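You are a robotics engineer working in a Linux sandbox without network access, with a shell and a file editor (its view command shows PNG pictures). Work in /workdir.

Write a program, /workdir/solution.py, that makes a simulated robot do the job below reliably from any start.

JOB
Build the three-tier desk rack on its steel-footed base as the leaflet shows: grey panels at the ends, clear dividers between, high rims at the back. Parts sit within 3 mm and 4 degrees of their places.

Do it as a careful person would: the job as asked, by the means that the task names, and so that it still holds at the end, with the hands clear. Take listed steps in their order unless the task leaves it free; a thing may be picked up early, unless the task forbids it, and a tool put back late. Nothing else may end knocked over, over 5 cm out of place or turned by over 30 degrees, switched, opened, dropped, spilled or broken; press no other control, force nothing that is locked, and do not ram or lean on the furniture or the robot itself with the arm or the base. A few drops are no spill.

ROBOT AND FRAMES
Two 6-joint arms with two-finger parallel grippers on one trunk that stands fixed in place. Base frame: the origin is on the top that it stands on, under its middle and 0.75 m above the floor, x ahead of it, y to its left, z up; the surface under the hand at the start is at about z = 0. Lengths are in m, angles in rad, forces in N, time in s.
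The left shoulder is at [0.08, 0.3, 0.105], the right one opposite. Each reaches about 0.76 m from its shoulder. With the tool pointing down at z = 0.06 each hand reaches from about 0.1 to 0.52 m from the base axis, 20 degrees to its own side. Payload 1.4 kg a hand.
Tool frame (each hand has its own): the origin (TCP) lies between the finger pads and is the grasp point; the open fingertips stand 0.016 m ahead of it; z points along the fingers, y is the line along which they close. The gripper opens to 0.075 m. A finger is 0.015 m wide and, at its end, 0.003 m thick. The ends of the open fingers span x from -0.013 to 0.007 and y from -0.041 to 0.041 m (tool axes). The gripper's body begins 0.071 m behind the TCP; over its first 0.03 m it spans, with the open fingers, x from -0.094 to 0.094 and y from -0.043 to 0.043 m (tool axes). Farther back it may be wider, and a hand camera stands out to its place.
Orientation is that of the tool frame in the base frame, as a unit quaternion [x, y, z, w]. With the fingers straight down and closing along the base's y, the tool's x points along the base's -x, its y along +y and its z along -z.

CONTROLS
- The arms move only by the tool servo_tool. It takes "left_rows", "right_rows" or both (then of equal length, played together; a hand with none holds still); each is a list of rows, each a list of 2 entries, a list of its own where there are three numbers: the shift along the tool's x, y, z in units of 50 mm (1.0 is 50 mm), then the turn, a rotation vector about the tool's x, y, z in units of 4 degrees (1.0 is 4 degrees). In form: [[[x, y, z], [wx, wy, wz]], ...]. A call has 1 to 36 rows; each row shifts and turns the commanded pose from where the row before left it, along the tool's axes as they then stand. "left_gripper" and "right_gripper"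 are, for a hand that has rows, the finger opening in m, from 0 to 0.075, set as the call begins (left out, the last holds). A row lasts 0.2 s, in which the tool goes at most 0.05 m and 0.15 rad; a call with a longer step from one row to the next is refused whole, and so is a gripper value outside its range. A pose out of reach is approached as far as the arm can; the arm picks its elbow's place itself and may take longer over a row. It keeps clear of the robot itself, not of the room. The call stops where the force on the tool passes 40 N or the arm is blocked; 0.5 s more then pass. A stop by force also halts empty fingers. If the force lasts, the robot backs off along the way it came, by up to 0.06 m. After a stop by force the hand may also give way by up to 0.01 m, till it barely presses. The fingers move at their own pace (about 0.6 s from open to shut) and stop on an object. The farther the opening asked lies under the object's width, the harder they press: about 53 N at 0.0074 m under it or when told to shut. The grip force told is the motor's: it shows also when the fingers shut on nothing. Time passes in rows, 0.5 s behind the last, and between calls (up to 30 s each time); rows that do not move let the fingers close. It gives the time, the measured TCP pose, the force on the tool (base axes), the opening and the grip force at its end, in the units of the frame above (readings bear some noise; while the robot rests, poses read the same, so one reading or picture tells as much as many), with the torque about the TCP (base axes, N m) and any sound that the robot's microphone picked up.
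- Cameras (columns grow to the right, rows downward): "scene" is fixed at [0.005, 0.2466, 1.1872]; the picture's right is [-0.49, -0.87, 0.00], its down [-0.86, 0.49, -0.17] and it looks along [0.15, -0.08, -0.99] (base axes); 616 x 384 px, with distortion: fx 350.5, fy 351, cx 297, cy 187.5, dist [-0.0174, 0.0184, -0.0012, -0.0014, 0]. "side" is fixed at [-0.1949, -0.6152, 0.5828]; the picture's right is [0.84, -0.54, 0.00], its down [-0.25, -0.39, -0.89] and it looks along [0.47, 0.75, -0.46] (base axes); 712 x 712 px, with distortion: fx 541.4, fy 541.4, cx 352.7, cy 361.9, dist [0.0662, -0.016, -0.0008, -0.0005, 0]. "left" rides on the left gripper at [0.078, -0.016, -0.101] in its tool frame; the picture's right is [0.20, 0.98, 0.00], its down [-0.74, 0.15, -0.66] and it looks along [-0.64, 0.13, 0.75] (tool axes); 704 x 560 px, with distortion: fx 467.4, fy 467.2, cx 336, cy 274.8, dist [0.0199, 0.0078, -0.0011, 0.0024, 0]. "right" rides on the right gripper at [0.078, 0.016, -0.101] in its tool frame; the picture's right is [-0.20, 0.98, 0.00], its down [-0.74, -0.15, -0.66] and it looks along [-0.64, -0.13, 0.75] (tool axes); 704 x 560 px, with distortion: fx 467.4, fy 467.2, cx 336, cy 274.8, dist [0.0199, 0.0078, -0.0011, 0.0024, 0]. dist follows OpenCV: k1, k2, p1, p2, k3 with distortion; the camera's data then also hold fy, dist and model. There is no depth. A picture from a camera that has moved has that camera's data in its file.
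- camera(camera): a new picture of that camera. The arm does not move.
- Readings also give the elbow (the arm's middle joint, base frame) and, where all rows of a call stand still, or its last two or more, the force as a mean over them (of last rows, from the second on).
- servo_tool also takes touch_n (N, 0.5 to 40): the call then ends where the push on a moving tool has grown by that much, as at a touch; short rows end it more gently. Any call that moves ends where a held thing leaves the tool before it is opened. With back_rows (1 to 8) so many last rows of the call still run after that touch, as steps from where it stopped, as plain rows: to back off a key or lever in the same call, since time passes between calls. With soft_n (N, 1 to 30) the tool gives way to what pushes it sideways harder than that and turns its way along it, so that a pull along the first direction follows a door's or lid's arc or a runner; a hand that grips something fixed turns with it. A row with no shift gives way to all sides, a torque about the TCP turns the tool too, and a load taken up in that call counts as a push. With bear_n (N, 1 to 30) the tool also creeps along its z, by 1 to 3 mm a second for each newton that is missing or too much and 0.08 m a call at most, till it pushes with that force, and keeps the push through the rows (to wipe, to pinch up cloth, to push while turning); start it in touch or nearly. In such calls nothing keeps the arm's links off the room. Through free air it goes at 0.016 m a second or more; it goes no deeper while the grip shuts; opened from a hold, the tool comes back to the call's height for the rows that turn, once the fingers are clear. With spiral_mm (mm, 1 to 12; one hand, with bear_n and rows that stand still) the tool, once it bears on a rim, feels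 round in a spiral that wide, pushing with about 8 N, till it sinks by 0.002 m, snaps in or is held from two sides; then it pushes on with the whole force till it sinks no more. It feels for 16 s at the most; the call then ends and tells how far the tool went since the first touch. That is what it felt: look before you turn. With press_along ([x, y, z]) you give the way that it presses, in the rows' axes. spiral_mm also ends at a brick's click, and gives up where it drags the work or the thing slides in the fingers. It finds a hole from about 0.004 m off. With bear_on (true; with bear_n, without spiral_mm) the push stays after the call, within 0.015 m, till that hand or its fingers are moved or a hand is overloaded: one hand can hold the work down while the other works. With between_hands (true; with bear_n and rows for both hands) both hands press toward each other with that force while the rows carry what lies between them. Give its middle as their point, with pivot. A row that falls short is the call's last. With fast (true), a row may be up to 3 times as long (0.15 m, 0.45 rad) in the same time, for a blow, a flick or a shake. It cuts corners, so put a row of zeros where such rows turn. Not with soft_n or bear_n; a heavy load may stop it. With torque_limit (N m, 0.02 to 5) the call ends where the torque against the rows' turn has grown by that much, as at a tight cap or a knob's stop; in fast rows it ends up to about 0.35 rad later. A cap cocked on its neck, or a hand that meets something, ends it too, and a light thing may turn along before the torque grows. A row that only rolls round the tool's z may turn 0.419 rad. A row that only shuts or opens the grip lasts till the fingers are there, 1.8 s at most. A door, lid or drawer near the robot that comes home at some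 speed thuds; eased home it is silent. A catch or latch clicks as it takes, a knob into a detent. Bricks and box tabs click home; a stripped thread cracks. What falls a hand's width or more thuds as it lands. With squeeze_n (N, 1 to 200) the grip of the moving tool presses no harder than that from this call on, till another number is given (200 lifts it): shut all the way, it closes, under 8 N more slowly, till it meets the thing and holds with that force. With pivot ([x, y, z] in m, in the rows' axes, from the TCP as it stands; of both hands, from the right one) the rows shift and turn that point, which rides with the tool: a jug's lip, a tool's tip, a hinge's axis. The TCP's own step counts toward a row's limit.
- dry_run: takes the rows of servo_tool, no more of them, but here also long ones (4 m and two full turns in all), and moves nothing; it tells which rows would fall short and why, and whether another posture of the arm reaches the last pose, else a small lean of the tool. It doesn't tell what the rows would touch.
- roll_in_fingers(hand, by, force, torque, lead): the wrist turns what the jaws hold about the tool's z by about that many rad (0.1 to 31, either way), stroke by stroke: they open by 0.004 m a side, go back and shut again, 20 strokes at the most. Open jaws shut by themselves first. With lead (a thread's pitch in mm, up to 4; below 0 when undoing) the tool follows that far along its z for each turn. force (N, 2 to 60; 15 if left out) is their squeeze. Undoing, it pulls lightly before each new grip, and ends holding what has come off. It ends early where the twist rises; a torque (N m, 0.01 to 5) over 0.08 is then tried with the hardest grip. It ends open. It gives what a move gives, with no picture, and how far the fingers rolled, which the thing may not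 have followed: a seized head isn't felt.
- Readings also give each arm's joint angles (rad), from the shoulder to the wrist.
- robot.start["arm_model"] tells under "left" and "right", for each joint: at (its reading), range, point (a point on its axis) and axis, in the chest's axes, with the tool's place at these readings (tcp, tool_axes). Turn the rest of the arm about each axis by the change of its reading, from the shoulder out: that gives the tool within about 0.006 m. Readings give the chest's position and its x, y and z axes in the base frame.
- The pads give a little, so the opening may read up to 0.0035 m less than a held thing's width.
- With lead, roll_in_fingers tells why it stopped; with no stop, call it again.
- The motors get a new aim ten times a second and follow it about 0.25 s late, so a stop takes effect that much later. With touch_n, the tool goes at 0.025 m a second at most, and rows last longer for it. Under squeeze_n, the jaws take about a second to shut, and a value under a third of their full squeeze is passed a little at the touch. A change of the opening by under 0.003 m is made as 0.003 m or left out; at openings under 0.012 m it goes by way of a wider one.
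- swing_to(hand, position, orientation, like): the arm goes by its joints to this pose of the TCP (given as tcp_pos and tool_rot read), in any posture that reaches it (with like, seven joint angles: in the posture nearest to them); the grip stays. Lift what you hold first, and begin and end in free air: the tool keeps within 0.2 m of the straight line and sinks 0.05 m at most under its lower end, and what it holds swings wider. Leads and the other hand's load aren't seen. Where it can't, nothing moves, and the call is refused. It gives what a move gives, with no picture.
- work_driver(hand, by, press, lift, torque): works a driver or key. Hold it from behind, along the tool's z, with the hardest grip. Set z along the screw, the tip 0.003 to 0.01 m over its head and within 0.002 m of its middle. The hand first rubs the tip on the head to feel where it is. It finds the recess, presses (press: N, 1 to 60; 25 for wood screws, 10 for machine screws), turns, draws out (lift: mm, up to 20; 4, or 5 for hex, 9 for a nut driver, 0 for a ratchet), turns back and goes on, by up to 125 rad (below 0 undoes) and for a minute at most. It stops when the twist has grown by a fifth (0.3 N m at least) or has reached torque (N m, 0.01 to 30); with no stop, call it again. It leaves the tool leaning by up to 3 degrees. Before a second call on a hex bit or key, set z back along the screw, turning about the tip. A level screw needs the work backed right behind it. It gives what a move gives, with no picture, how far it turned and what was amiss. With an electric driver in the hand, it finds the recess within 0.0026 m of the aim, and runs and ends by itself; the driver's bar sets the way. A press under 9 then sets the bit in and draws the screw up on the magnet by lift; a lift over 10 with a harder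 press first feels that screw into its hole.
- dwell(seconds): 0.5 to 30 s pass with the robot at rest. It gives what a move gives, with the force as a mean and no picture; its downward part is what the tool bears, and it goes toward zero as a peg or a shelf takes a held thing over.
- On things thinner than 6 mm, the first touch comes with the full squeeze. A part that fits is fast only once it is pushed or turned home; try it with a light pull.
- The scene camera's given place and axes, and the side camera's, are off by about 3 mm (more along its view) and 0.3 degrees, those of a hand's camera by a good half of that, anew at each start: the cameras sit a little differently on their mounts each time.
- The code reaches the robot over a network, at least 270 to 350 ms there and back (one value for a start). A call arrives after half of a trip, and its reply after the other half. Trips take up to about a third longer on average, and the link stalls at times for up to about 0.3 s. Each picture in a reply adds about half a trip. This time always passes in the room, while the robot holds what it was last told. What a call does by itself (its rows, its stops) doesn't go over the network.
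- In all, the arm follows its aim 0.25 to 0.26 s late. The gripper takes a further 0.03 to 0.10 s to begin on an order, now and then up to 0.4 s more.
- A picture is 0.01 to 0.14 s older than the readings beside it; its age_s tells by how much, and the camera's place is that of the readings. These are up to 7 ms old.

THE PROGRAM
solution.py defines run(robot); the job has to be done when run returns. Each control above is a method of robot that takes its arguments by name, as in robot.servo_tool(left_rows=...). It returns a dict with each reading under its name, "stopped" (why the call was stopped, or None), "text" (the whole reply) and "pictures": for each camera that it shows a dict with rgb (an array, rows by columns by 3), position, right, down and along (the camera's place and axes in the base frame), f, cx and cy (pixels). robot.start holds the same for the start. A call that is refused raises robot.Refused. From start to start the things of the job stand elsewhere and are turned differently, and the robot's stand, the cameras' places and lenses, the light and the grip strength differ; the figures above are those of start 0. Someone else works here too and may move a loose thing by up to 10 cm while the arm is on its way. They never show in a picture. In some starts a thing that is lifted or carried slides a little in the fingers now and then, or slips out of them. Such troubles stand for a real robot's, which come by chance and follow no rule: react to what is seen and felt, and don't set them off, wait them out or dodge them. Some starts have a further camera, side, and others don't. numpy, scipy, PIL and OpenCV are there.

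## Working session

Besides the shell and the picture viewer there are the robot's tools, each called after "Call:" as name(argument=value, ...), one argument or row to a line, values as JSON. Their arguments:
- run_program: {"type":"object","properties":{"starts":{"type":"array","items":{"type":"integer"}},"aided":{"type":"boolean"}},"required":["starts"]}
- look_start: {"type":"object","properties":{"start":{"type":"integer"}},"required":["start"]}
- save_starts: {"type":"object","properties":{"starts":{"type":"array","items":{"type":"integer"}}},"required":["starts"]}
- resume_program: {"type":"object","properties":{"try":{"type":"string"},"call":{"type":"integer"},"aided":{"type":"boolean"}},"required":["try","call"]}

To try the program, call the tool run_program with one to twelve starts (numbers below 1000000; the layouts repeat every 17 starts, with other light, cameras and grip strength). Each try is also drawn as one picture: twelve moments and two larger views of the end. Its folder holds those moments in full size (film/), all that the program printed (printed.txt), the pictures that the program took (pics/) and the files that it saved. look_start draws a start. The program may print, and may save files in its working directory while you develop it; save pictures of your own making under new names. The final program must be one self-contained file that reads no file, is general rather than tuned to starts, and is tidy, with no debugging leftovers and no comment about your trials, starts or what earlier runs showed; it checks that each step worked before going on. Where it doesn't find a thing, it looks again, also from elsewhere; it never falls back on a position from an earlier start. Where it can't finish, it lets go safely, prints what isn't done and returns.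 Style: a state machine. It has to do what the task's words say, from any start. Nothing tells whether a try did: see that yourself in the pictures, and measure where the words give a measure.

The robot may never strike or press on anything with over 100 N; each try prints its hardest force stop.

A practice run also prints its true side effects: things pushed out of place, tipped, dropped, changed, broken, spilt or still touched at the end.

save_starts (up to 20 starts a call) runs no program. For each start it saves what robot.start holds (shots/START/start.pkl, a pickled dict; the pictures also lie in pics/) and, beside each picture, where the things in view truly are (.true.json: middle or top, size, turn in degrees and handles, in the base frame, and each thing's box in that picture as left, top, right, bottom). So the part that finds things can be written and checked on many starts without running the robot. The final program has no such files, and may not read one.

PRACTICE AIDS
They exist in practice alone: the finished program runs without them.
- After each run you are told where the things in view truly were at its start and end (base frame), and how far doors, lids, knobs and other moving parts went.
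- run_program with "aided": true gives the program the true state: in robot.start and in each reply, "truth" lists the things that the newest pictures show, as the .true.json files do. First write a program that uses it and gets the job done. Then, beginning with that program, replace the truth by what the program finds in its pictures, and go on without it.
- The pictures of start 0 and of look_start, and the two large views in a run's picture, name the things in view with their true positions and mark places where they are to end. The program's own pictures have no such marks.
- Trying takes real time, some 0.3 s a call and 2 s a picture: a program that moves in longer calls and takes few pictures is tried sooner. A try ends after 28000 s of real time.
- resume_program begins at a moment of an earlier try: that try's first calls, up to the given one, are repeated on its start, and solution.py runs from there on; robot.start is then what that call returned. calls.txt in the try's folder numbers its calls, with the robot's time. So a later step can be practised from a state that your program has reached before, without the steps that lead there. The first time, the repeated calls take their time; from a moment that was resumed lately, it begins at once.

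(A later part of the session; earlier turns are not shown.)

```bash
cd /workdir; ls; wc -l src/* dev/*.py; cat dev/build.sh; cat src/a_geometry.py src/b_shapes.py
```

```text
dev
pics
runs
shots
solution.py
src
start0
view
   192 src/a_geometry.py
   102 src/b_shapes.py
   220 src/c_vision.py
   144 src/d_world.py
   184 src/e_arm.py
   207 src/f_route.py
   228 src/g_plan.py
    27 dev/base0.py
    65 dev/dbg.py
    33 dev/e1.py
    24 dev/e2.py
    34 dev/e3.py
    31 dev/e4.py
    52 dev/e5.py
    18 dev/e6.py
    16 dev/e7.py
     8 dev/enh.py
    35 dev/fake.py
    32 dev/kin0.py
     8 dev/lay.py
    59 dev/lib0.py
    14 dev/mont.py
    39 dev/mv0.py
    14 dev/off.py
    27 dev/replay.py
    12 dev/t1.py
    22 dev/t10.py
    22 dev/t11.py
    11 dev/t12.py
    19 dev/t13.py
    21 dev/t14.py
    10 dev/t15.py
    18 dev/t16.py
    22 dev/t17.py
    14 dev/t18.py
    11 dev/t19.py
    22 dev/t2.py
    21 dev/t20.py
    35 dev/t21.py
    36 dev/t22.py
    11 dev/t23.py
    17 dev/t24.py
    13 dev/t25.py
    15 dev/t26.py
    19 dev/t3.py
    31 dev/t4.py
    28 dev/t5.py
    22 dev/t6.py
    36 dev/t7.py
    24 dev/t8.py
    18 dev/t9.py
   153 dev/trk0.py
    21 dev/vis0.py
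  2517 total
#!/bin/sh
# build.sh extra files...  -> solution.py
cd /workdir; cat src/[a-z]_*.py "$@" > solution.py; python -c "import ast;ast.parse(open('/workdir/solution.py').read())"
"""Builds the three-tier desk rack with two soft, coarsely calibrated arms.

Edge models of the parts are fitted to the camera pictures, and one Kalman filter holds
the places of the parts together with the errors of the arms and cameras. A planner picks
grips that reach both ends of each move, and a state machine works through the leaflet.
Poses are 4x4 matrices; lengths are in m and angles in rad.
"""
import itertools

import cv2
import numpy as np
from numpy.linalg import inv, norm
from scipy.sparse.csgraph import dijkstra
from scipy.spatial import ConvexHull
from scipy.spatial.transform import Rotation

X, Y, Z = np.eye(3)
DEG = np.pi / 180
SIDES = ("left", "right")


# ---------------------------------------------------------------- poses

def frame(shift=(0, 0, 0), turn=(0, 0, 0)):
    """Pose from a shift and a rotation vector; both may be stacks."""
    shift, turn = np.broadcast_arrays(np.asarray(shift, float), np.asarray(turn, float))
    pose = np.zeros(shift.shape[:-1] + (4, 4))
    matrices = Rotation.from_rotvec(turn.reshape(-1, 3).copy()).as_matrix()
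    pose[..., :3, :3] = matrices.reshape(turn.shape + (3,))
    pose[..., :3, 3] = shift
    pose[..., 3, 3] = 1
    return pose


def about(axis, angle):
    """A turn, or a stack of turns, about X, Y or Z."""
    i, j = (axis.argmax() + np.array([1, 2])) % 3
    pose = np.tile(np.eye(4), np.shape(angle) + (1, 1))
    pose[..., i, i] = pose[..., j, j] = np.cos(angle)
    pose[..., j, i] = np.sin(angle)
    pose[..., i, j] = -pose[..., j, i]
    return pose


def twist(pose):
    """Shift and rotation vector of a pose, as six numbers."""
    return np.r_[pose[:3, 3], Rotation.from_matrix(pose[:3, :3]).as_rotvec()]


def untwist(six):
    return frame(six[..., :3], six[..., 3:])


def carry(pose, points):
    return np.asarray(points) @ np.swapaxes(pose[..., :3, :3], -1, -2) + pose[..., None, :3, 3]


def adjoint(pose):
    """Takes a small twist from a pose's own frame to the frame that the pose is given in."""
    turn, shift = pose[:3, :3], pose[:3, 3]
    return np.block([[turn, np.cross(shift, turn.T).T], [np.zeros((3, 3)), turn]])


def heading(pose):
    return np.arctan2(pose[..., 1, 0], pose[..., 0, 0])


def wrap(angle):
    return (angle + np.pi) % (2 * np.pi) - np.pi


def lift(pose, height):
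    return frame(np.multiply.outer(height, Z)) @ pose


def unit(vector):
    return vector / (norm(vector, axis=-1, keepdims=True) + 1e-12)


def sigmas(mm, degrees):
    return np.r_[np.broadcast_to(mm, 3) / 1000, np.broadcast_to(degrees, 3) * DEG]


def spread_of(sigma, pivot=np.eye(4)):
    return adjoint(pivot) * sigma ** 2 @ adjoint(pivot).T


# ---------------------------------------------------------------- the arms' build

ROOTS = {"left": frame([0.06, 0.3, 0.105]), "right": frame([0.06, -0.3, 0.105])}
READ_SIGN = {"left": np.array([-1, 1, 1, 1, 1, 1]), "right": np.array([1, 1, 1, 1, -1, -1])}
SHOULDER, UPPER_ARM, FOREARM, FOREARM_BEND, WRIST = 0.02, 0.264, 0.2522, 1.8107, 0.0743
AXES = np.array([Z, Y, Y, Y, X, Z])
FOREARM_END = FOREARM * np.array([np.cos(FOREARM_BEND), 0, np.sin(FOREARM_BEND)])
LINKS = [frame(), frame(SHOULDER * X), frame(UPPER_ARM * Z), frame(FOREARM_END, -np.pi * Y),
         frame(-WRIST * Z), frame()]
DOWN = about(Y, np.pi)
FLANGE = DOWN @ frame([0.0441, 0, 0.1659])
LOW = np.array([-2.58, -1.536, 0.035, -1.536, -1.536, -2.059])
HIGH = np.array([2.58, 2.059, 3.054, 1.536, 1.536, 2.059])
USEFUL_LOW = np.array([-2.58, -0.9, 0.5, -1.536, -1.536, -2.059])


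def link_poses(root, joints):
    """Poses of the six links and of the tool."""
    pose, poses = root, []
    for j in range(6):
        pose = pose @ LINKS[j] @ about(AXES[j], joints[..., j])
        poses.append(pose)
    return poses + [pose @ FLANGE]


def tool_pose(root, joints):
    return link_poses(root, joints)[-1]


def joint_twists(root, joints):
    """One column for each joint: the twist that it gives, in the base frame."""
    poses = link_poses(root, joints)
    return np.transpose([adjoint(pose)[:, 3:] @ axis for pose, axis in zip(poses, AXES)])


def solve_joints(root, tool):
    """Joint angles with the elbow up; far outside the limits where the pose is out of reach."""
    flange = inv(root) @ tool @ inv(FLANGE)
    x, y, z = np.moveaxis(flange[..., :3, 3], -1, 0)
    q1 = np.arctan2(y, x)
    m = about(Z, -q1) @ flange
    lean = np.arctan2(m[..., 0, 2], m[..., 2, 2])
    out, up = np.hypot(x, y) - SHOULDER + WRIST * np.sin(lean), z + WRIST * np.cos(lean)
    span = np.hypot(out, up)
    cosine = (UPPER_ARM ** 2 + span ** 2 - FOREARM ** 2) / (2 * UPPER_ARM * span)
    q2 = np.arctan2(out, up) - np.arccos(np.clip(cosine, -1, 1))
    rise = np.arctan2(up - UPPER_ARM * np.cos(q2), out - UPPER_ARM * np.sin(q2))
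    q3 = np.where(abs(cosine) < 1, FOREARM_BEND - rise - q2, -9)
    q5 = np.arcsin(np.clip(-m[..., 1, 2], -1, 1))
    q6 = np.arctan2(m[..., 1, 0], m[..., 1, 1])
    return np.stack([q1, q2, q3, lean + np.pi - q2 - q3, q5, q6], -1)


def balls(start, end, radius, count):
    return np.c_[np.linspace(start, end, count), np.full(count, radius)]


LINK_BALLS = [
    balls((0, 0, -0.07), (SHOULDER, 0, 0), 0.045, 3),
    balls((0, 0, 0.06), (0, 0, UPPER_ARM), 0.04, 5),
    balls((-0.06, 0, 0.01), FOREARM_END, 0.037, 6),
    balls((0.02, 0, -0.04), (0.052, 0, -WRIST), 0.038, 2),
    balls((0, 0, 0), (0, 0, -0.04), 0.035, 2),
    balls((0, 0, -0.045), (0, 0, -0.065), 0.033, 2),
]
LINK_COUNT = sum(len(link) for link in LINK_BALLS)
FINGER_BALLS = np.vstack([
    balls((0.004, 0.002, 0.014), (-0.005, 0.002, 0.014), 0.002, 2),
    balls((0.003, 0.003, 0.004), (-0.012, 0.003, 0.004), 0.003, 3),
    balls((0.001, 0.005, -0.008), (-0.02, 0.005, -0.008), 0.005, 3),
    balls((-0.002, 0.009, -0.024), (-0.028, 0.009, -0.024), 0.009, 3),
    balls((-0.006, 0.013, -0.044), (-0.04, 0.013, -0.044), 0.013, 3),
    balls((-0.006, 0.013, -0.062), (-0.082, 0.013, -0.074), 0.013, 5),
])
BODY_BALLS = np.vstack([balls((-0.008, y, -0.08), (-0.08, y, -0.084), 0.015, 4)
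                        for y in (-0.032, 0, 0.032)])


def hand_balls(mount, opening):
    """Balls (x, y, z, radius) that stand for the gripper and its camera, in the tool frame."""
    finger = FINGER_BALLS + [0, opening / 2, 0, 0]
    camera = carry(mount, [(0, 0, -0.008)])[0]
    return np.vstack([finger, finger * [1, -1, 1, 1], BODY_BALLS, [np.r_[camera, 0.017]],
                      balls((-0.01, 0, -0.115), camera, 0.01, 5)])


def place_balls(pose, local):
    centres = carry(pose, local[:, :3])
    radii = np.broadcast_to(local[:, 3:], centres.shape[:-1] + (1,))
    return np.concatenate([centres, radii], -1)


def finger_hulls(opening):
    """Corner points of convex pieces that cover the gripper as its own camera sees it."""
    tip = [(6, 0, 16), (-7, 0, 16), (6, 3, 16), (6, 0, -9), (5, 9, -8), (-25, 0, -9)]
    blade = [(6, 0, -9), (5, 9, -8), (-25, 0, -9), (6, 0, -70), (5, 27, -44), (5, 27, -70),
             (-55, 0, -50), (-55, 26, -60), (-94, 0, -66), (-94, 26, -70)]
    slide = list(itertools.product((6, -20), (-35, 26), (-63, -80)))
    body = np.array(list(itertools.product((6, -94), (-45, 45), (-70, -110)))) / 1000
    tip, blade, slide = (np.array(p) / 1000 + opening / 2 * Y for p in (tip, blade, slide))
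    return [tip, tip * [1, -1, 1], blade, blade * [1, -1, 1], slide, body]


POLE_BALLS = np.vstack([balls((0, 0, 0.02), (0, 0, 0.08), 0.05, 2),
                        balls((-0.02, 0, 0.12), (-0.16, 0, 0.5), 0.028, 12)])


# ---------------------------------------------------------------- the parts' shapes (in mm)

class Shape:
    """Solid boxes, and points along the edges with the two faces that meet there."""

    def __init__(self, edges, boxes, black=False, spacing=2.5):
        start, end, face_a, face_b, dark = (np.array(column, float) for column in zip(*edges))
        counts = np.maximum(1, norm(end - start, axis=1) // spacing - 1).astype(int)
        edge = np.repeat(np.arange(len(edges)), counts)
        along = np.concatenate([np.arange(1, n + 1) / (n + 1) for n in counts])[:, None]
        self.points = (start[edge] + (end - start)[edge] * along) / 1000
        self.steps = ((end - start) / (counts[:, None] + 1))[edge] / 1000
        self.face_a, self.face_b, self.dark = face_a[edge], face_b[edge], dark[edge]
        self.black = np.full(len(edge), black)
        self.boxes = np.sort(np.array(boxes, float), axis=1) / 1000


def edge(start, end, face_a, face_b, dark=(0, 0, 0)):
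    return start, end, face_a, face_b, dark


def block(x, y, bottom, top):
    """Edges and box of a block that is centred on the z axis."""
    edges = []
    for s in (-1, 1):
        for z, face in ((bottom, -Z), (top, Z)):
            edges += [edge((-x, s * y, z), (x, s * y, z), s * Y, face),
                      edge((s * x, -y, z), (s * x, y, z), s * X, face)]
        edges += [edge((s * x, t * y, bottom), (s * x, t * y, top), s * X, t * Y) for t in (-1, 1)]
    return edges, [[(-x, -y, bottom), (x, y, top)]]


SLOTS = (-124.4, -36.2, 124.4)
FOOT = 8


def tray(footed):
    """A shelf or the base: origin under the middle of the plastic, +y toward the high rim."""
    x, y, rim, floor, wall, inner = 150, 51.9, 49.2, 27.7, 43.2, 46
    edges = [edge((-x, y, rim), (x, y, rim), Y, Z), edge((-x, inner, rim), (x, inner, rim), -Y, Z),
             edge((-x, y, 0), (x, y, 0), Y, -Z), edge((-x, -y, 0), (x, -y, 0), -Y, -Z),
             edge((-x, -y, floor - 0.4), (x, -y, floor - 0.4), -Y, Z)]
    boxes = [[(-x, inner, 0), (x, y, rim)], [(-x, -y, 0), (x, inner, floor)]]
    for s in (-1, 1):
        a, b, out = s * x, s * (x - 4.4), s * X
        edges += [edge((a, inner, rim), (a, y, rim), out, Z), edge((a, y, 0), (a, y, rim), out, Y),
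                  edge((a, inner, wall), (a, inner, rim), out, -Y),
                  edge((a, -inner, wall), (a, inner, wall), out, Z),
                  edge((b, -inner, wall), (b, inner, wall), -out, Z),
                  edge((a, -inner, wall), (b, -inner, wall), -Y, Z),
                  edge((a, -inner, floor), (a, -inner, wall), out, -Y),
                  edge((b, -inner, floor), (b, -inner, wall), -out, -Y),
                  edge((a, -y, 0), (a, y, 0), out, -Z), edge((a, -y, 0), (a, -y, floor), out, -Y),
                  edge((a, -y, floor), (a, -inner, floor), out, Z)]
        boxes.append([(a, -inner, 0), (b, inner, wall)])
        for slot in SLOTS:
            lip = slot + s * 4.45
            edges += [edge((lip, -inner, floor), (lip, inner, floor), Z, Z, -out),
                      edge((slot, -inner, floor), (lip, -inner, floor), Z, Z, Y)]
        for vent in np.r_[-99.8 + 12.83 * np.arange(4), -11.5 + 12.83 * np.arange(9)]:
            side, end, reach = vent + s * 2.27, vent + s * 6, s * 24.8 - 3.1
            edges += [edge((side - 6, -27.9, floor), (side + 6, 21.7, floor), Z, Z),
                      edge((end - 2.27, reach, floor), (end + 2.27, reach, floor), Z, Z)]
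    if footed:
        boxes.append([(-155, -57, -FOOT), (155, 57, 0)])
    return Shape(edges, boxes, black=True)


def panel():
    """A panel or divider: origin in its middle, x across its thickness, both ends tapered."""
    t, w, h, tip_t, tip_w, tip_h = 3.05, 45.6, 45.9, 2.35, 42.65, 49
    edges = []
    for s, u in itertools.product((-1, 1), repeat=2):
        face, flank = s * X + 0.25 * u * Z, s * Y + u * Z
        edges += [edge((s * t, u * w, -h), (s * t, u * w, h), s * X, u * Y),
                  edge((s * tip_t, -tip_w, u * tip_h), (s * tip_t, tip_w, u * tip_h), face, u * Z),
                  edge((-tip_t, s * tip_w, u * tip_h), (tip_t, s * tip_w, u * tip_h), flank, u * Z),
                  edge((-t, s * w, u * h), (t, s * w, u * h), flank, s * Y)]
        edges += [edge((s * t, v * w, u * h), (s * tip_t, v * tip_w, u * tip_h), face, v * Y + u * Z)
                  for v in (-1, 1)]
    return Shape(edges, [[(-t, -w, -h), (t, w, h)],
                         [(-tip_t, -tip_w, -tip_h), (tip_t, tip_w, tip_h)]])


def leaflet():
    """The leaning card: origin on the table under its middle, printed face toward -y."""
    x, foot, top, height = 210, -96, 60, 265
    front = np.array([0, -height, top - foot]) / 300
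    corners = np.array([(-x, foot, 0), (x, foot, 0), (x, top, height), (-x, top, height)])
    edges = [edge(corners[i - 1], corners[i], front, -front) for i in range(4)]
    boxes = [[(-x, foot + (top - foot) * i / 6, 0), (x, -foot, height * (i + 1) / 6)]
             for i in range(6)]
    return Shape(edges, boxes, spacing=6)


SHELF, BASE, PANEL, LEAFLET = tray(False), tray(True), panel(), leaflet()
HOLDER = Shape(*block(128, 40, 0, 25))
HOLDER_PLACES = [frame([0.044 * (i - 2.5), 0, 0.055]) for i in range(6)]
SEATS = [frame([slot / 1000, 0, 0.061]) for slot in SLOTS]
NEXT_TIER = frame([0, 0, 0.1])
```

```bash
cd /workdir; cat src/c_vision.py src/d_world.py
```

```text
# ---------------------------------------------------------------- fitting shapes to pictures

EDGE_CONTRAST = 0.035


def camera_pose(data):
    u, _, v = np.linalg.svd(np.transpose([data["right"], data["down"], data["along"]]))
    pose = frame(data["position"])
    pose[:3, :3] = u @ v
    return pose


def blocked(eye, points, boxes, near=0.0, far=0.999, shrink=2e-4):
    """Whether the line from the eye (0) through each point (1) meets a box from near to far."""
    ray = (points - eye)[:, None]
    ray = np.where(abs(ray) < 1e-9, 1e-9, ray)
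    a, b = (boxes[:, 0] + shrink - eye) / ray, (boxes[:, 1] - shrink - eye) / ray
    enter, leave = np.minimum(a, b).max(2), np.maximum(a, b).min(2)
    return ((enter < leave) & (enter < far) & (leave > near)).any(1)


class Picture:
    """One picture with its lens; `robot_depth` tells where the robot is in the way."""

    def __init__(self, name, data):
        self.name, self.rgb = name, np.ascontiguousarray(data["rgb"])
        self.focus = np.array([data["f"], data.get("fy", data["f"])], float)
        self.centre = np.array([data["cx"], data["cy"]], float)
        self.distortion = np.array(data.get("dist", np.zeros(5)), float)
        self.given_pose = camera_pose(data)
        smooth = cv2.GaussianBlur(self.rgb.astype(np.float32), (0, 0), 0.7)
        self.log = cv2.GaussianBlur(np.log(smooth + 15), (0, 0), 0.5)
        self.robot_depth, self.maps = None, None

    def project(self, points):
        x, y = np.moveaxis(points[..., :2] / np.maximum(points[..., 2:], 1e-4), -1, 0)
        k1, k2, p1, p2, k3 = self.distortion
        r = np.minimum(x * x + y * y, 2)
        bent = np.stack([x * k + 2 * p1 * x * y + p2 * (r + 2 * x * x),
                         y * k + p1 * (r + 2 * y * y) + 2 * p2 * x * y], -1)
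        return np.clip(bent * self.focus + self.centre, -2e4, 2e4)

    def ray(self, pixel):
        return unit(np.r_[(pixel - self.centre) / self.focus, 1])

    def lookup(self, image, pixels):
        height, width = image.shape[:2]
        return image[np.clip(pixels[..., 1].round(), 0, height - 1).astype(int),
                     np.clip(pixels[..., 0].round(), 0, width - 1).astype(int)]

    def shows(self, points):
        return (points[..., 2] > 0.02) & (
            points[..., 2] < self.lookup(self.robot_depth, self.project(points)))

    def cover(self, hulls, spheres):
        """Marks the robot, given as convex pieces and balls in the camera's frame."""
        pieces = [(hull[:, 2].min(), self.project(hull), 0) for hull in hulls]
        for ball in spheres[spheres[:, 2] > 0.03]:
            radius = self.focus[0] * ball[3] * norm(ball[:3]) / ball[2] ** 2
            pieces.append((ball[2] - ball[3], self.project(ball[None, :3]), min(radius, 900)))
        depth = np.full(self.rgb.shape[:2], 99, np.float32)
        for near, pixels, radius in sorted(pieces, key=lambda piece: -piece[0]):
            if radius:
                cv2.circle(depth, [int(c) for c in pixels[0]], int(radius), float(near), -1)
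            else:
                cv2.fillConvexPoly(depth, cv2.convexHull(np.int32(pixels)), float(near))
        grow = 17 if self.name in SIDES else 7
        depth = cv2.erode(depth, cv2.getStructuringElement(cv2.MORPH_ELLIPSE, (grow, grow)))
        self.robot_depth = np.pad(depth[3:-3, 3:-3], 3)

    def edge_maps(self):
        """Half-size maps of edge strength: 16 directions, then 8 of either sign."""
        if self.maps is None:
            grey = cv2.GaussianBlur(self.log.mean(2), (0, 0), 1)
            gx, gy = cv2.Sobel(grey, -1, 1, 0) / 8, cv2.Sobel(grey, -1, 0, 1) / 8
            size = np.hypot(gx, gy) + 1e-9
            strength = size ** 2 / (size ** 2 + EDGE_CONTRAST ** 2)
            maps = []
            for angle in np.arange(16) * np.pi / 8:
                match = np.maximum((gx * np.cos(angle) + gy * np.sin(angle)) / size, 0) ** 8
                spread = cv2.dilate(np.float32(strength * match), np.ones((3, 3)))
                maps.append(cv2.GaussianBlur(spread, (0, 0), 1.5))
            maps = np.array(maps)
            maps = np.r_[maps, 0.8 * np.maximum(maps[:8], maps[8:])]
            maps = np.where(self.robot_depth < 0.12, np.float32(0.2), maps)[:, ::2, ::2]
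            self.maps = np.pad(maps, ((0, 0), (70, 70), (70, 70)), constant_values=0.2)
        return self.maps


class Outline:
    """The edge points of some shapes that a picture should show, for one pose of them.

    `parts` and `screens` are lists of (shape, pose): the first in the frame that `pose`
    takes to the camera's, the second, which only hide things, in the camera's own.
    """

    def __init__(self, picture, parts, pose, screens):
        self.picture, self.pose = picture, pose
        placed = [(shape, pose @ place) for shape, place in parts]
        columns = []
        for shape, at in placed:
            eye, seen = inv(at)[:3, 3], carry(at, shape.points)
            a = ((eye - shape.points) * shape.face_a).sum(1) > 0
            b = ((eye - shape.points) * shape.face_b).sum(1) > 0
            i = np.flatnonzero((a | b) & picture.shows(seen))
            for other, there in placed + screens:
                back = inv(there)
                i = i[~blocked(back[:3, 3], carry(back, seen[i]), other.boxes,
                               shrink=2e-4 if there is at else -5e-4)]
            dark = shape.dark[i].copy()
            rim = shape.black[i] & (a ^ b)[i] & ~blocked(eye, shape.points[i], shape.boxes, 1.001, 9)
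            dark[rim] = -(shape.face_a + shape.face_b)[i][rim]
            columns.append(np.c_[seen[i], shape.steps[i] @ at[:3, :3].T, dark @ at[:3, :3].T])
        self.points, steps, dark = np.split(np.vstack(columns), 3, axis=1)
        self.pixels = picture.project(self.points)
        along = (picture.project(self.points + 0.1 * steps) - self.pixels) * 10
        self.weight = np.minimum(norm(along, axis=1) / 4, 1.5)
        self.along = unit(along)
        self.normal = self.along[:, ::-1] * [-1, 1]
        toward_dark = picture.project(self.points + 1e-4 * dark) - self.pixels
        self.polarity = -np.sign((toward_dark * self.normal).sum(1))

    def search(self, spread):
        """For each point: offset to the likeliest edge, its certainty, and the match in place."""
        reach = int(2.5 * spread + 2)
        steps = np.arange(-reach, reach + 1.0)
        grid = (self.pixels[:, None, None] + self.normal[:, None, None] * steps[:, None, None]
                + self.along[:, None, None] * np.array([[-2], [0], [2]]))
        grid = np.float32(grid).reshape(len(grid), -1, 2)
        profile = cv2.remap(self.picture.log, grid, None, cv2.INTER_LINEAR,
                            borderMode=cv2.BORDER_REPLICATE).reshape(len(grid), -1, 3, 3).mean(2)
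        slope = (profile[:, 2:] - profile[:, :-2]) / 2
        size = np.sqrt((slope ** 2).mean(2))
        a, b, c = size[:, :-2], size[:, 1:-1], size[:, 2:]
        offset = steps[2:-2] + np.clip((a - c) / 2 / np.minimum(a - 2 * b + c, -1e-9), -0.5, 0.5)
        strength = np.where((b >= a) & (b > c), b * b / (b * b + EDGE_CONTRAST ** 2), 0)
        strength *= np.where(slope.sum(2)[:, 1:-1] * self.polarity[:, None] < 0, 0.15, 1)
        odds = strength ** 2 * np.exp(-0.5 * (offset / spread) ** 2)
        best = np.arange(len(odds)), odds.argmax(1)
        match = (strength * np.exp(-0.5 * (offset / 1.2) ** 2)).max(1)
        return offset[best], odds[best] / (odds.sum(1) + 0.1), match

    def jacobian(self):
        """Pixels along each normal for a small twist of the shapes."""
        scaled, depth = self.normal * self.picture.focus, self.points[:, 2:]
        rate = np.c_[scaled, -(scaled * self.points[:, :2]).sum(1, keepdims=True) / depth] / depth
        rate = rate @ self.pose[:3, :3]
        return np.c_[rate, np.cross(carry(inv(self.pose), self.points), rate)]

    def best_shift(self, reach):
        """Score and turn of the camera for the best shift of the whole outline."""
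        direction = np.round(np.arctan2(*self.normal.T[::-1]) / (np.pi / 8)).astype(int)
        layer = np.where(self.polarity == 0, 16 + direction % 8,
                         (direction + 8 * (self.polarity < 0)) % 16)
        maps, r = self.picture.edge_maps(), int(reach) // 2
        total = np.zeros((2 * r + 1, 2 * r + 1), np.float32)
        cells = np.round(self.pixels / 2).astype(int) + 70
        for (u, v), k, weight in zip(cells[::2], layer[::2], self.weight[::2]):
            total += np.float32(weight) * maps[k, v - r:v + r + 1, u - r:u + r + 1]
        v, u = np.unravel_index(total.argmax(), total.shape)
        middle = self.pixels.mean(0)
        shifted = middle + 2 * np.array([u - r, v - r])
        turn = np.cross(self.picture.ray(middle), self.picture.ray(shifted))
        return total.max() / (self.weight[::2].sum() + 20), frame(turn=turn)


class Fit:
    """The best pose of some shapes in a picture, given a guess and its covariance."""

    def __init__(self, picture, parts, guess, covariance, screens, rng):
        self.pose, self.score, self.support, self.information = guess, 0.0, 0.0, np.zeros((6, 6))
        self.guess, self.prior = guess, inv(covariance)
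        self.outline = lambda pose: Outline(picture, parts, pose, screens)
        first = self.outline(guess)
        self.expected = first.weight.sum()
        if self.expected < 8:
            return
        jacobian = first.jacobian()
        doubt = np.sqrt(np.percentile(((jacobian @ covariance) * jacobian).sum(1), 75))
        starts = [guess]
        if doubt > 2:
            tries = rng.multivariate_normal(np.zeros(6), covariance, int(min(4 + 2 * doubt, 36)))
            starts += self.rough(first, tries, np.clip(3.5 * doubt, 10, 130))
        for start in starts:
            self.refine(start, (4, 3, 2, 1.5, 1, 1) if doubt > 1.5 else (2, 1.5, 1, 1))

    def found(self):
        return self.score > 0.45 and self.support > 20

    def rough(self, first, tries, reach):
        middle, found = first.points.mean(0), []
        for change in np.vstack([np.zeros(6), tries]):
            pose = self.guess @ untwist(change)
            moved = carry(pose @ inv(self.guess), [middle])[0]
            pose = frame(turn=np.cross(unit(moved), unit(middle))) @ pose
            outline = self.outline(pose)
            if outline.weight.sum() >= 8:
                score, turn = outline.best_shift(reach)
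                found.append((score, turn @ pose))
        return [pose for _, pose in sorted(found, key=lambda item: -item[0])[:5]]

    def refine(self, pose, spreads):
        for spread in spreads:
            outline = self.outline(pose)
            if outline.weight.sum() < 8:
                return
            offset, certainty, match = outline.search(spread)
            jacobian = outline.jacobian()
            weighted = jacobian.T * certainty * outline.weight / (1 + spread) ** 2
            information = weighted @ jacobian
            pull = weighted @ offset - self.prior @ twist(inv(self.guess) @ pose)
            pose = pose @ untwist(np.linalg.solve(information + self.prior, pull))
        change = twist(inv(self.guess) @ pose)
        support = match @ outline.weight
        score = support / (outline.weight.sum() + 5) - 0.004 * change @ self.prior @ change
        if score > self.score:
            self.pose, self.score, self.support, self.information = pose, score, support, information


# ---------------------------------------------------------------- what is believed

class Trouble(Exception):
    """A step did not go as planned."""


class Thing:
    """Something with a pose relative to a parent: another thing, an arm or (None) the room."""

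    def __init__(self, world, name, shape, pose, sigma, parent=None):
        self.world, self.name, self.shape = world, name, shape
        self.slot, self.grey = world.enlist(self, 6), None
        self.put(pose, sigma, parent)

    def put(self, pose, sigma, parent=None):
        self.pose, self.parent = pose, parent
        self.world.reset(self.slot, sigma)

    def loosen(self, sigma, pivot=np.eye(4)):
        """Allows for an unseen motion, along and about the axes of a pivot in the thing's frame."""
        self.world.covariance[self.slot, self.slot] += spread_of(sigma, pivot)

    def corners(self):
        low, high = self.shape.boxes[:, 0].min(0), self.shape.boxes[:, 1].max(0)
        return np.array(list(itertools.product(*zip(low, high))))

    def nudge(self, change):
        self.pose = self.pose @ untwist(change)

    def where(self):
        return self.parent.where() @ self.pose if self.parent else self.pose

    def sensitivity(self):
        """The twist of this thing in the base frame for a change of the filter's state."""
        rates = self.parent.sensitivity() if self.parent else np.zeros((6, self.world.size))
        rates[:, self.slot] = adjoint(self.where())
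        return rates

    def family(self):
        return [self] + [member for thing in self.world.things if thing.parent is self
                         for member in thing.family()]


class World:
    """The Kalman filter over all things, cameras and arms."""

    def __init__(self, robot):
        self.robot, self.rng = robot, np.random.default_rng(0)
        self.covariance, self.size, self.members, self.things = np.zeros((0, 0)), 0, [], []
        self.arms = {side: Arm(self, side) for side in SIDES}
        self.cameras, self.lenses = {}, {}
        for name, data in robot.start["pictures"].items():
            arm = self.arms.get(name)
            pose, sigma = ((arm.mount, sigmas([1.5, 1.5, 2], 0.2)) if arm else
                           (camera_pose(data), sigmas([3, 3, 8], 0.35)))
            self.cameras[name] = Thing(self, name, None, pose, sigma, arm)
            self.lenses[name] = Picture(name, data)

    def enlist(self, member, count):
        self.covariance = np.pad(self.covariance, (0, count))
        self.members.append(member)
        self.size += count
        return slice(self.size - count, self.size)

    def reset(self, slot, sigma):
        self.covariance[slot, :] = self.covariance[:, slot] = 0
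        self.covariance[slot, slot] = np.diag(sigma ** 2)

    def narrow(self, rates, sigma):
        """Takes it as known that some function of the errors is small."""
        spread = self.covariance @ rates.T
        self.covariance -= spread @ inv(rates @ spread + sigma ** 2 * np.eye(len(rates))) @ spread.T

    def add(self, *arguments):
        self.things.append(Thing(self, *arguments))
        return self.things[-1]

    def picture(self, name):
        picture = Picture(name, self.robot.camera(camera=name)["pictures"][name])
        if name in self.arms:
            arm = self.arms[name]
            arm.moved_to(solve_joints(arm.nominal, picture.given_pose @ inv(arm.mount)))
        self.cover(picture, self.cameras[name].where())
        return picture

    def cover(self, picture, eye, alone=False):
        hulls, spheres = [], [POLE_BALLS]
        for side, arm in self.arms.items():
            spheres.append(arm.balls(arm.joints()))
            if side == picture.name:
                back, mirror = inv(self.cameras[side].pose), [1, 1 if side == "left" else -1, 1]
                hulls = [carry(back, hull * mirror) for hull in finger_hulls(arm.width)]
                spheres[-1] = spheres[-1][:6]
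        picture.cover(hulls, place_balls(inv(eye), np.vstack(spheres)[:0 if alone else None]))

    def staging(self, eye, things):
        """For an Outline of some things: their shapes, the first one's pose, all other shapes."""
        at = things[0].where()
        parts = [(thing.shape, inv(at) @ thing.where()) for thing in things]
        screens = [(other.shape, inv(eye) @ other.where())
                   for other in self.things if other not in things]
        return parts, inv(eye) @ at, screens

    def fit(self, picture, things, slack=None):
        """Fits things, as one rigid body with the first, to a picture."""
        camera, lead = self.cameras[picture.name], things[0]
        parts, guess, screens = self.staging(camera.where(), things)
        rates = adjoint(inv(lead.where())) @ (lead.sensitivity() - camera.sensitivity())
        ray = inv(guess)[:3, 3]
        noise = np.diag(sigmas(0.2 + 0.5 * norm(ray), 0.15) ** 2) * len(things)
        noise[:3, :3] += np.outer(ray, ray) * 0.003 ** 2
        if slack is not None:
            noise += spread_of(*slack)
        covariance = rates @ self.covariance @ rates.T + noise
        fit = Fit(picture, parts, guess, covariance, screens, self.rng)
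        fit.rates = rates
        return fit

    def accept(self, fit):
        gain = self.covariance @ fit.rates.T @ fit.prior
        change = gain @ twist(inv(fit.guess) @ fit.pose)
        self.covariance -= gain @ (inv(fit.prior) - inv(fit.prior + fit.information)) @ gain.T
        self.covariance = (self.covariance + self.covariance.T) / 2
        for member in self.members:
            member.nudge(change[member.slot])

    def see(self, picture, things, slack=None):
        """Fits things and learns from it; with slack, (sigma, pivot), they may have shifted."""
        fit = self.fit(picture, things)
        if slack is not None:
            wide = self.fit(picture, things, slack)
            if wide.found() and wide.score > fit.score + 0.03:
                things[0].loosen(*slack)
                fit = wide
        if fit.found():
            self.accept(fit)
        return fit.found()

    def doubt(self, thing, other):
        """Standard deviations of a thing's pose relative to another."""
        rates = adjoint(inv(thing.where())) @ (thing.sensitivity() - other.sensitivity())
        return np.sqrt(np.diag(rates @ self.covariance @ rates.T))
```

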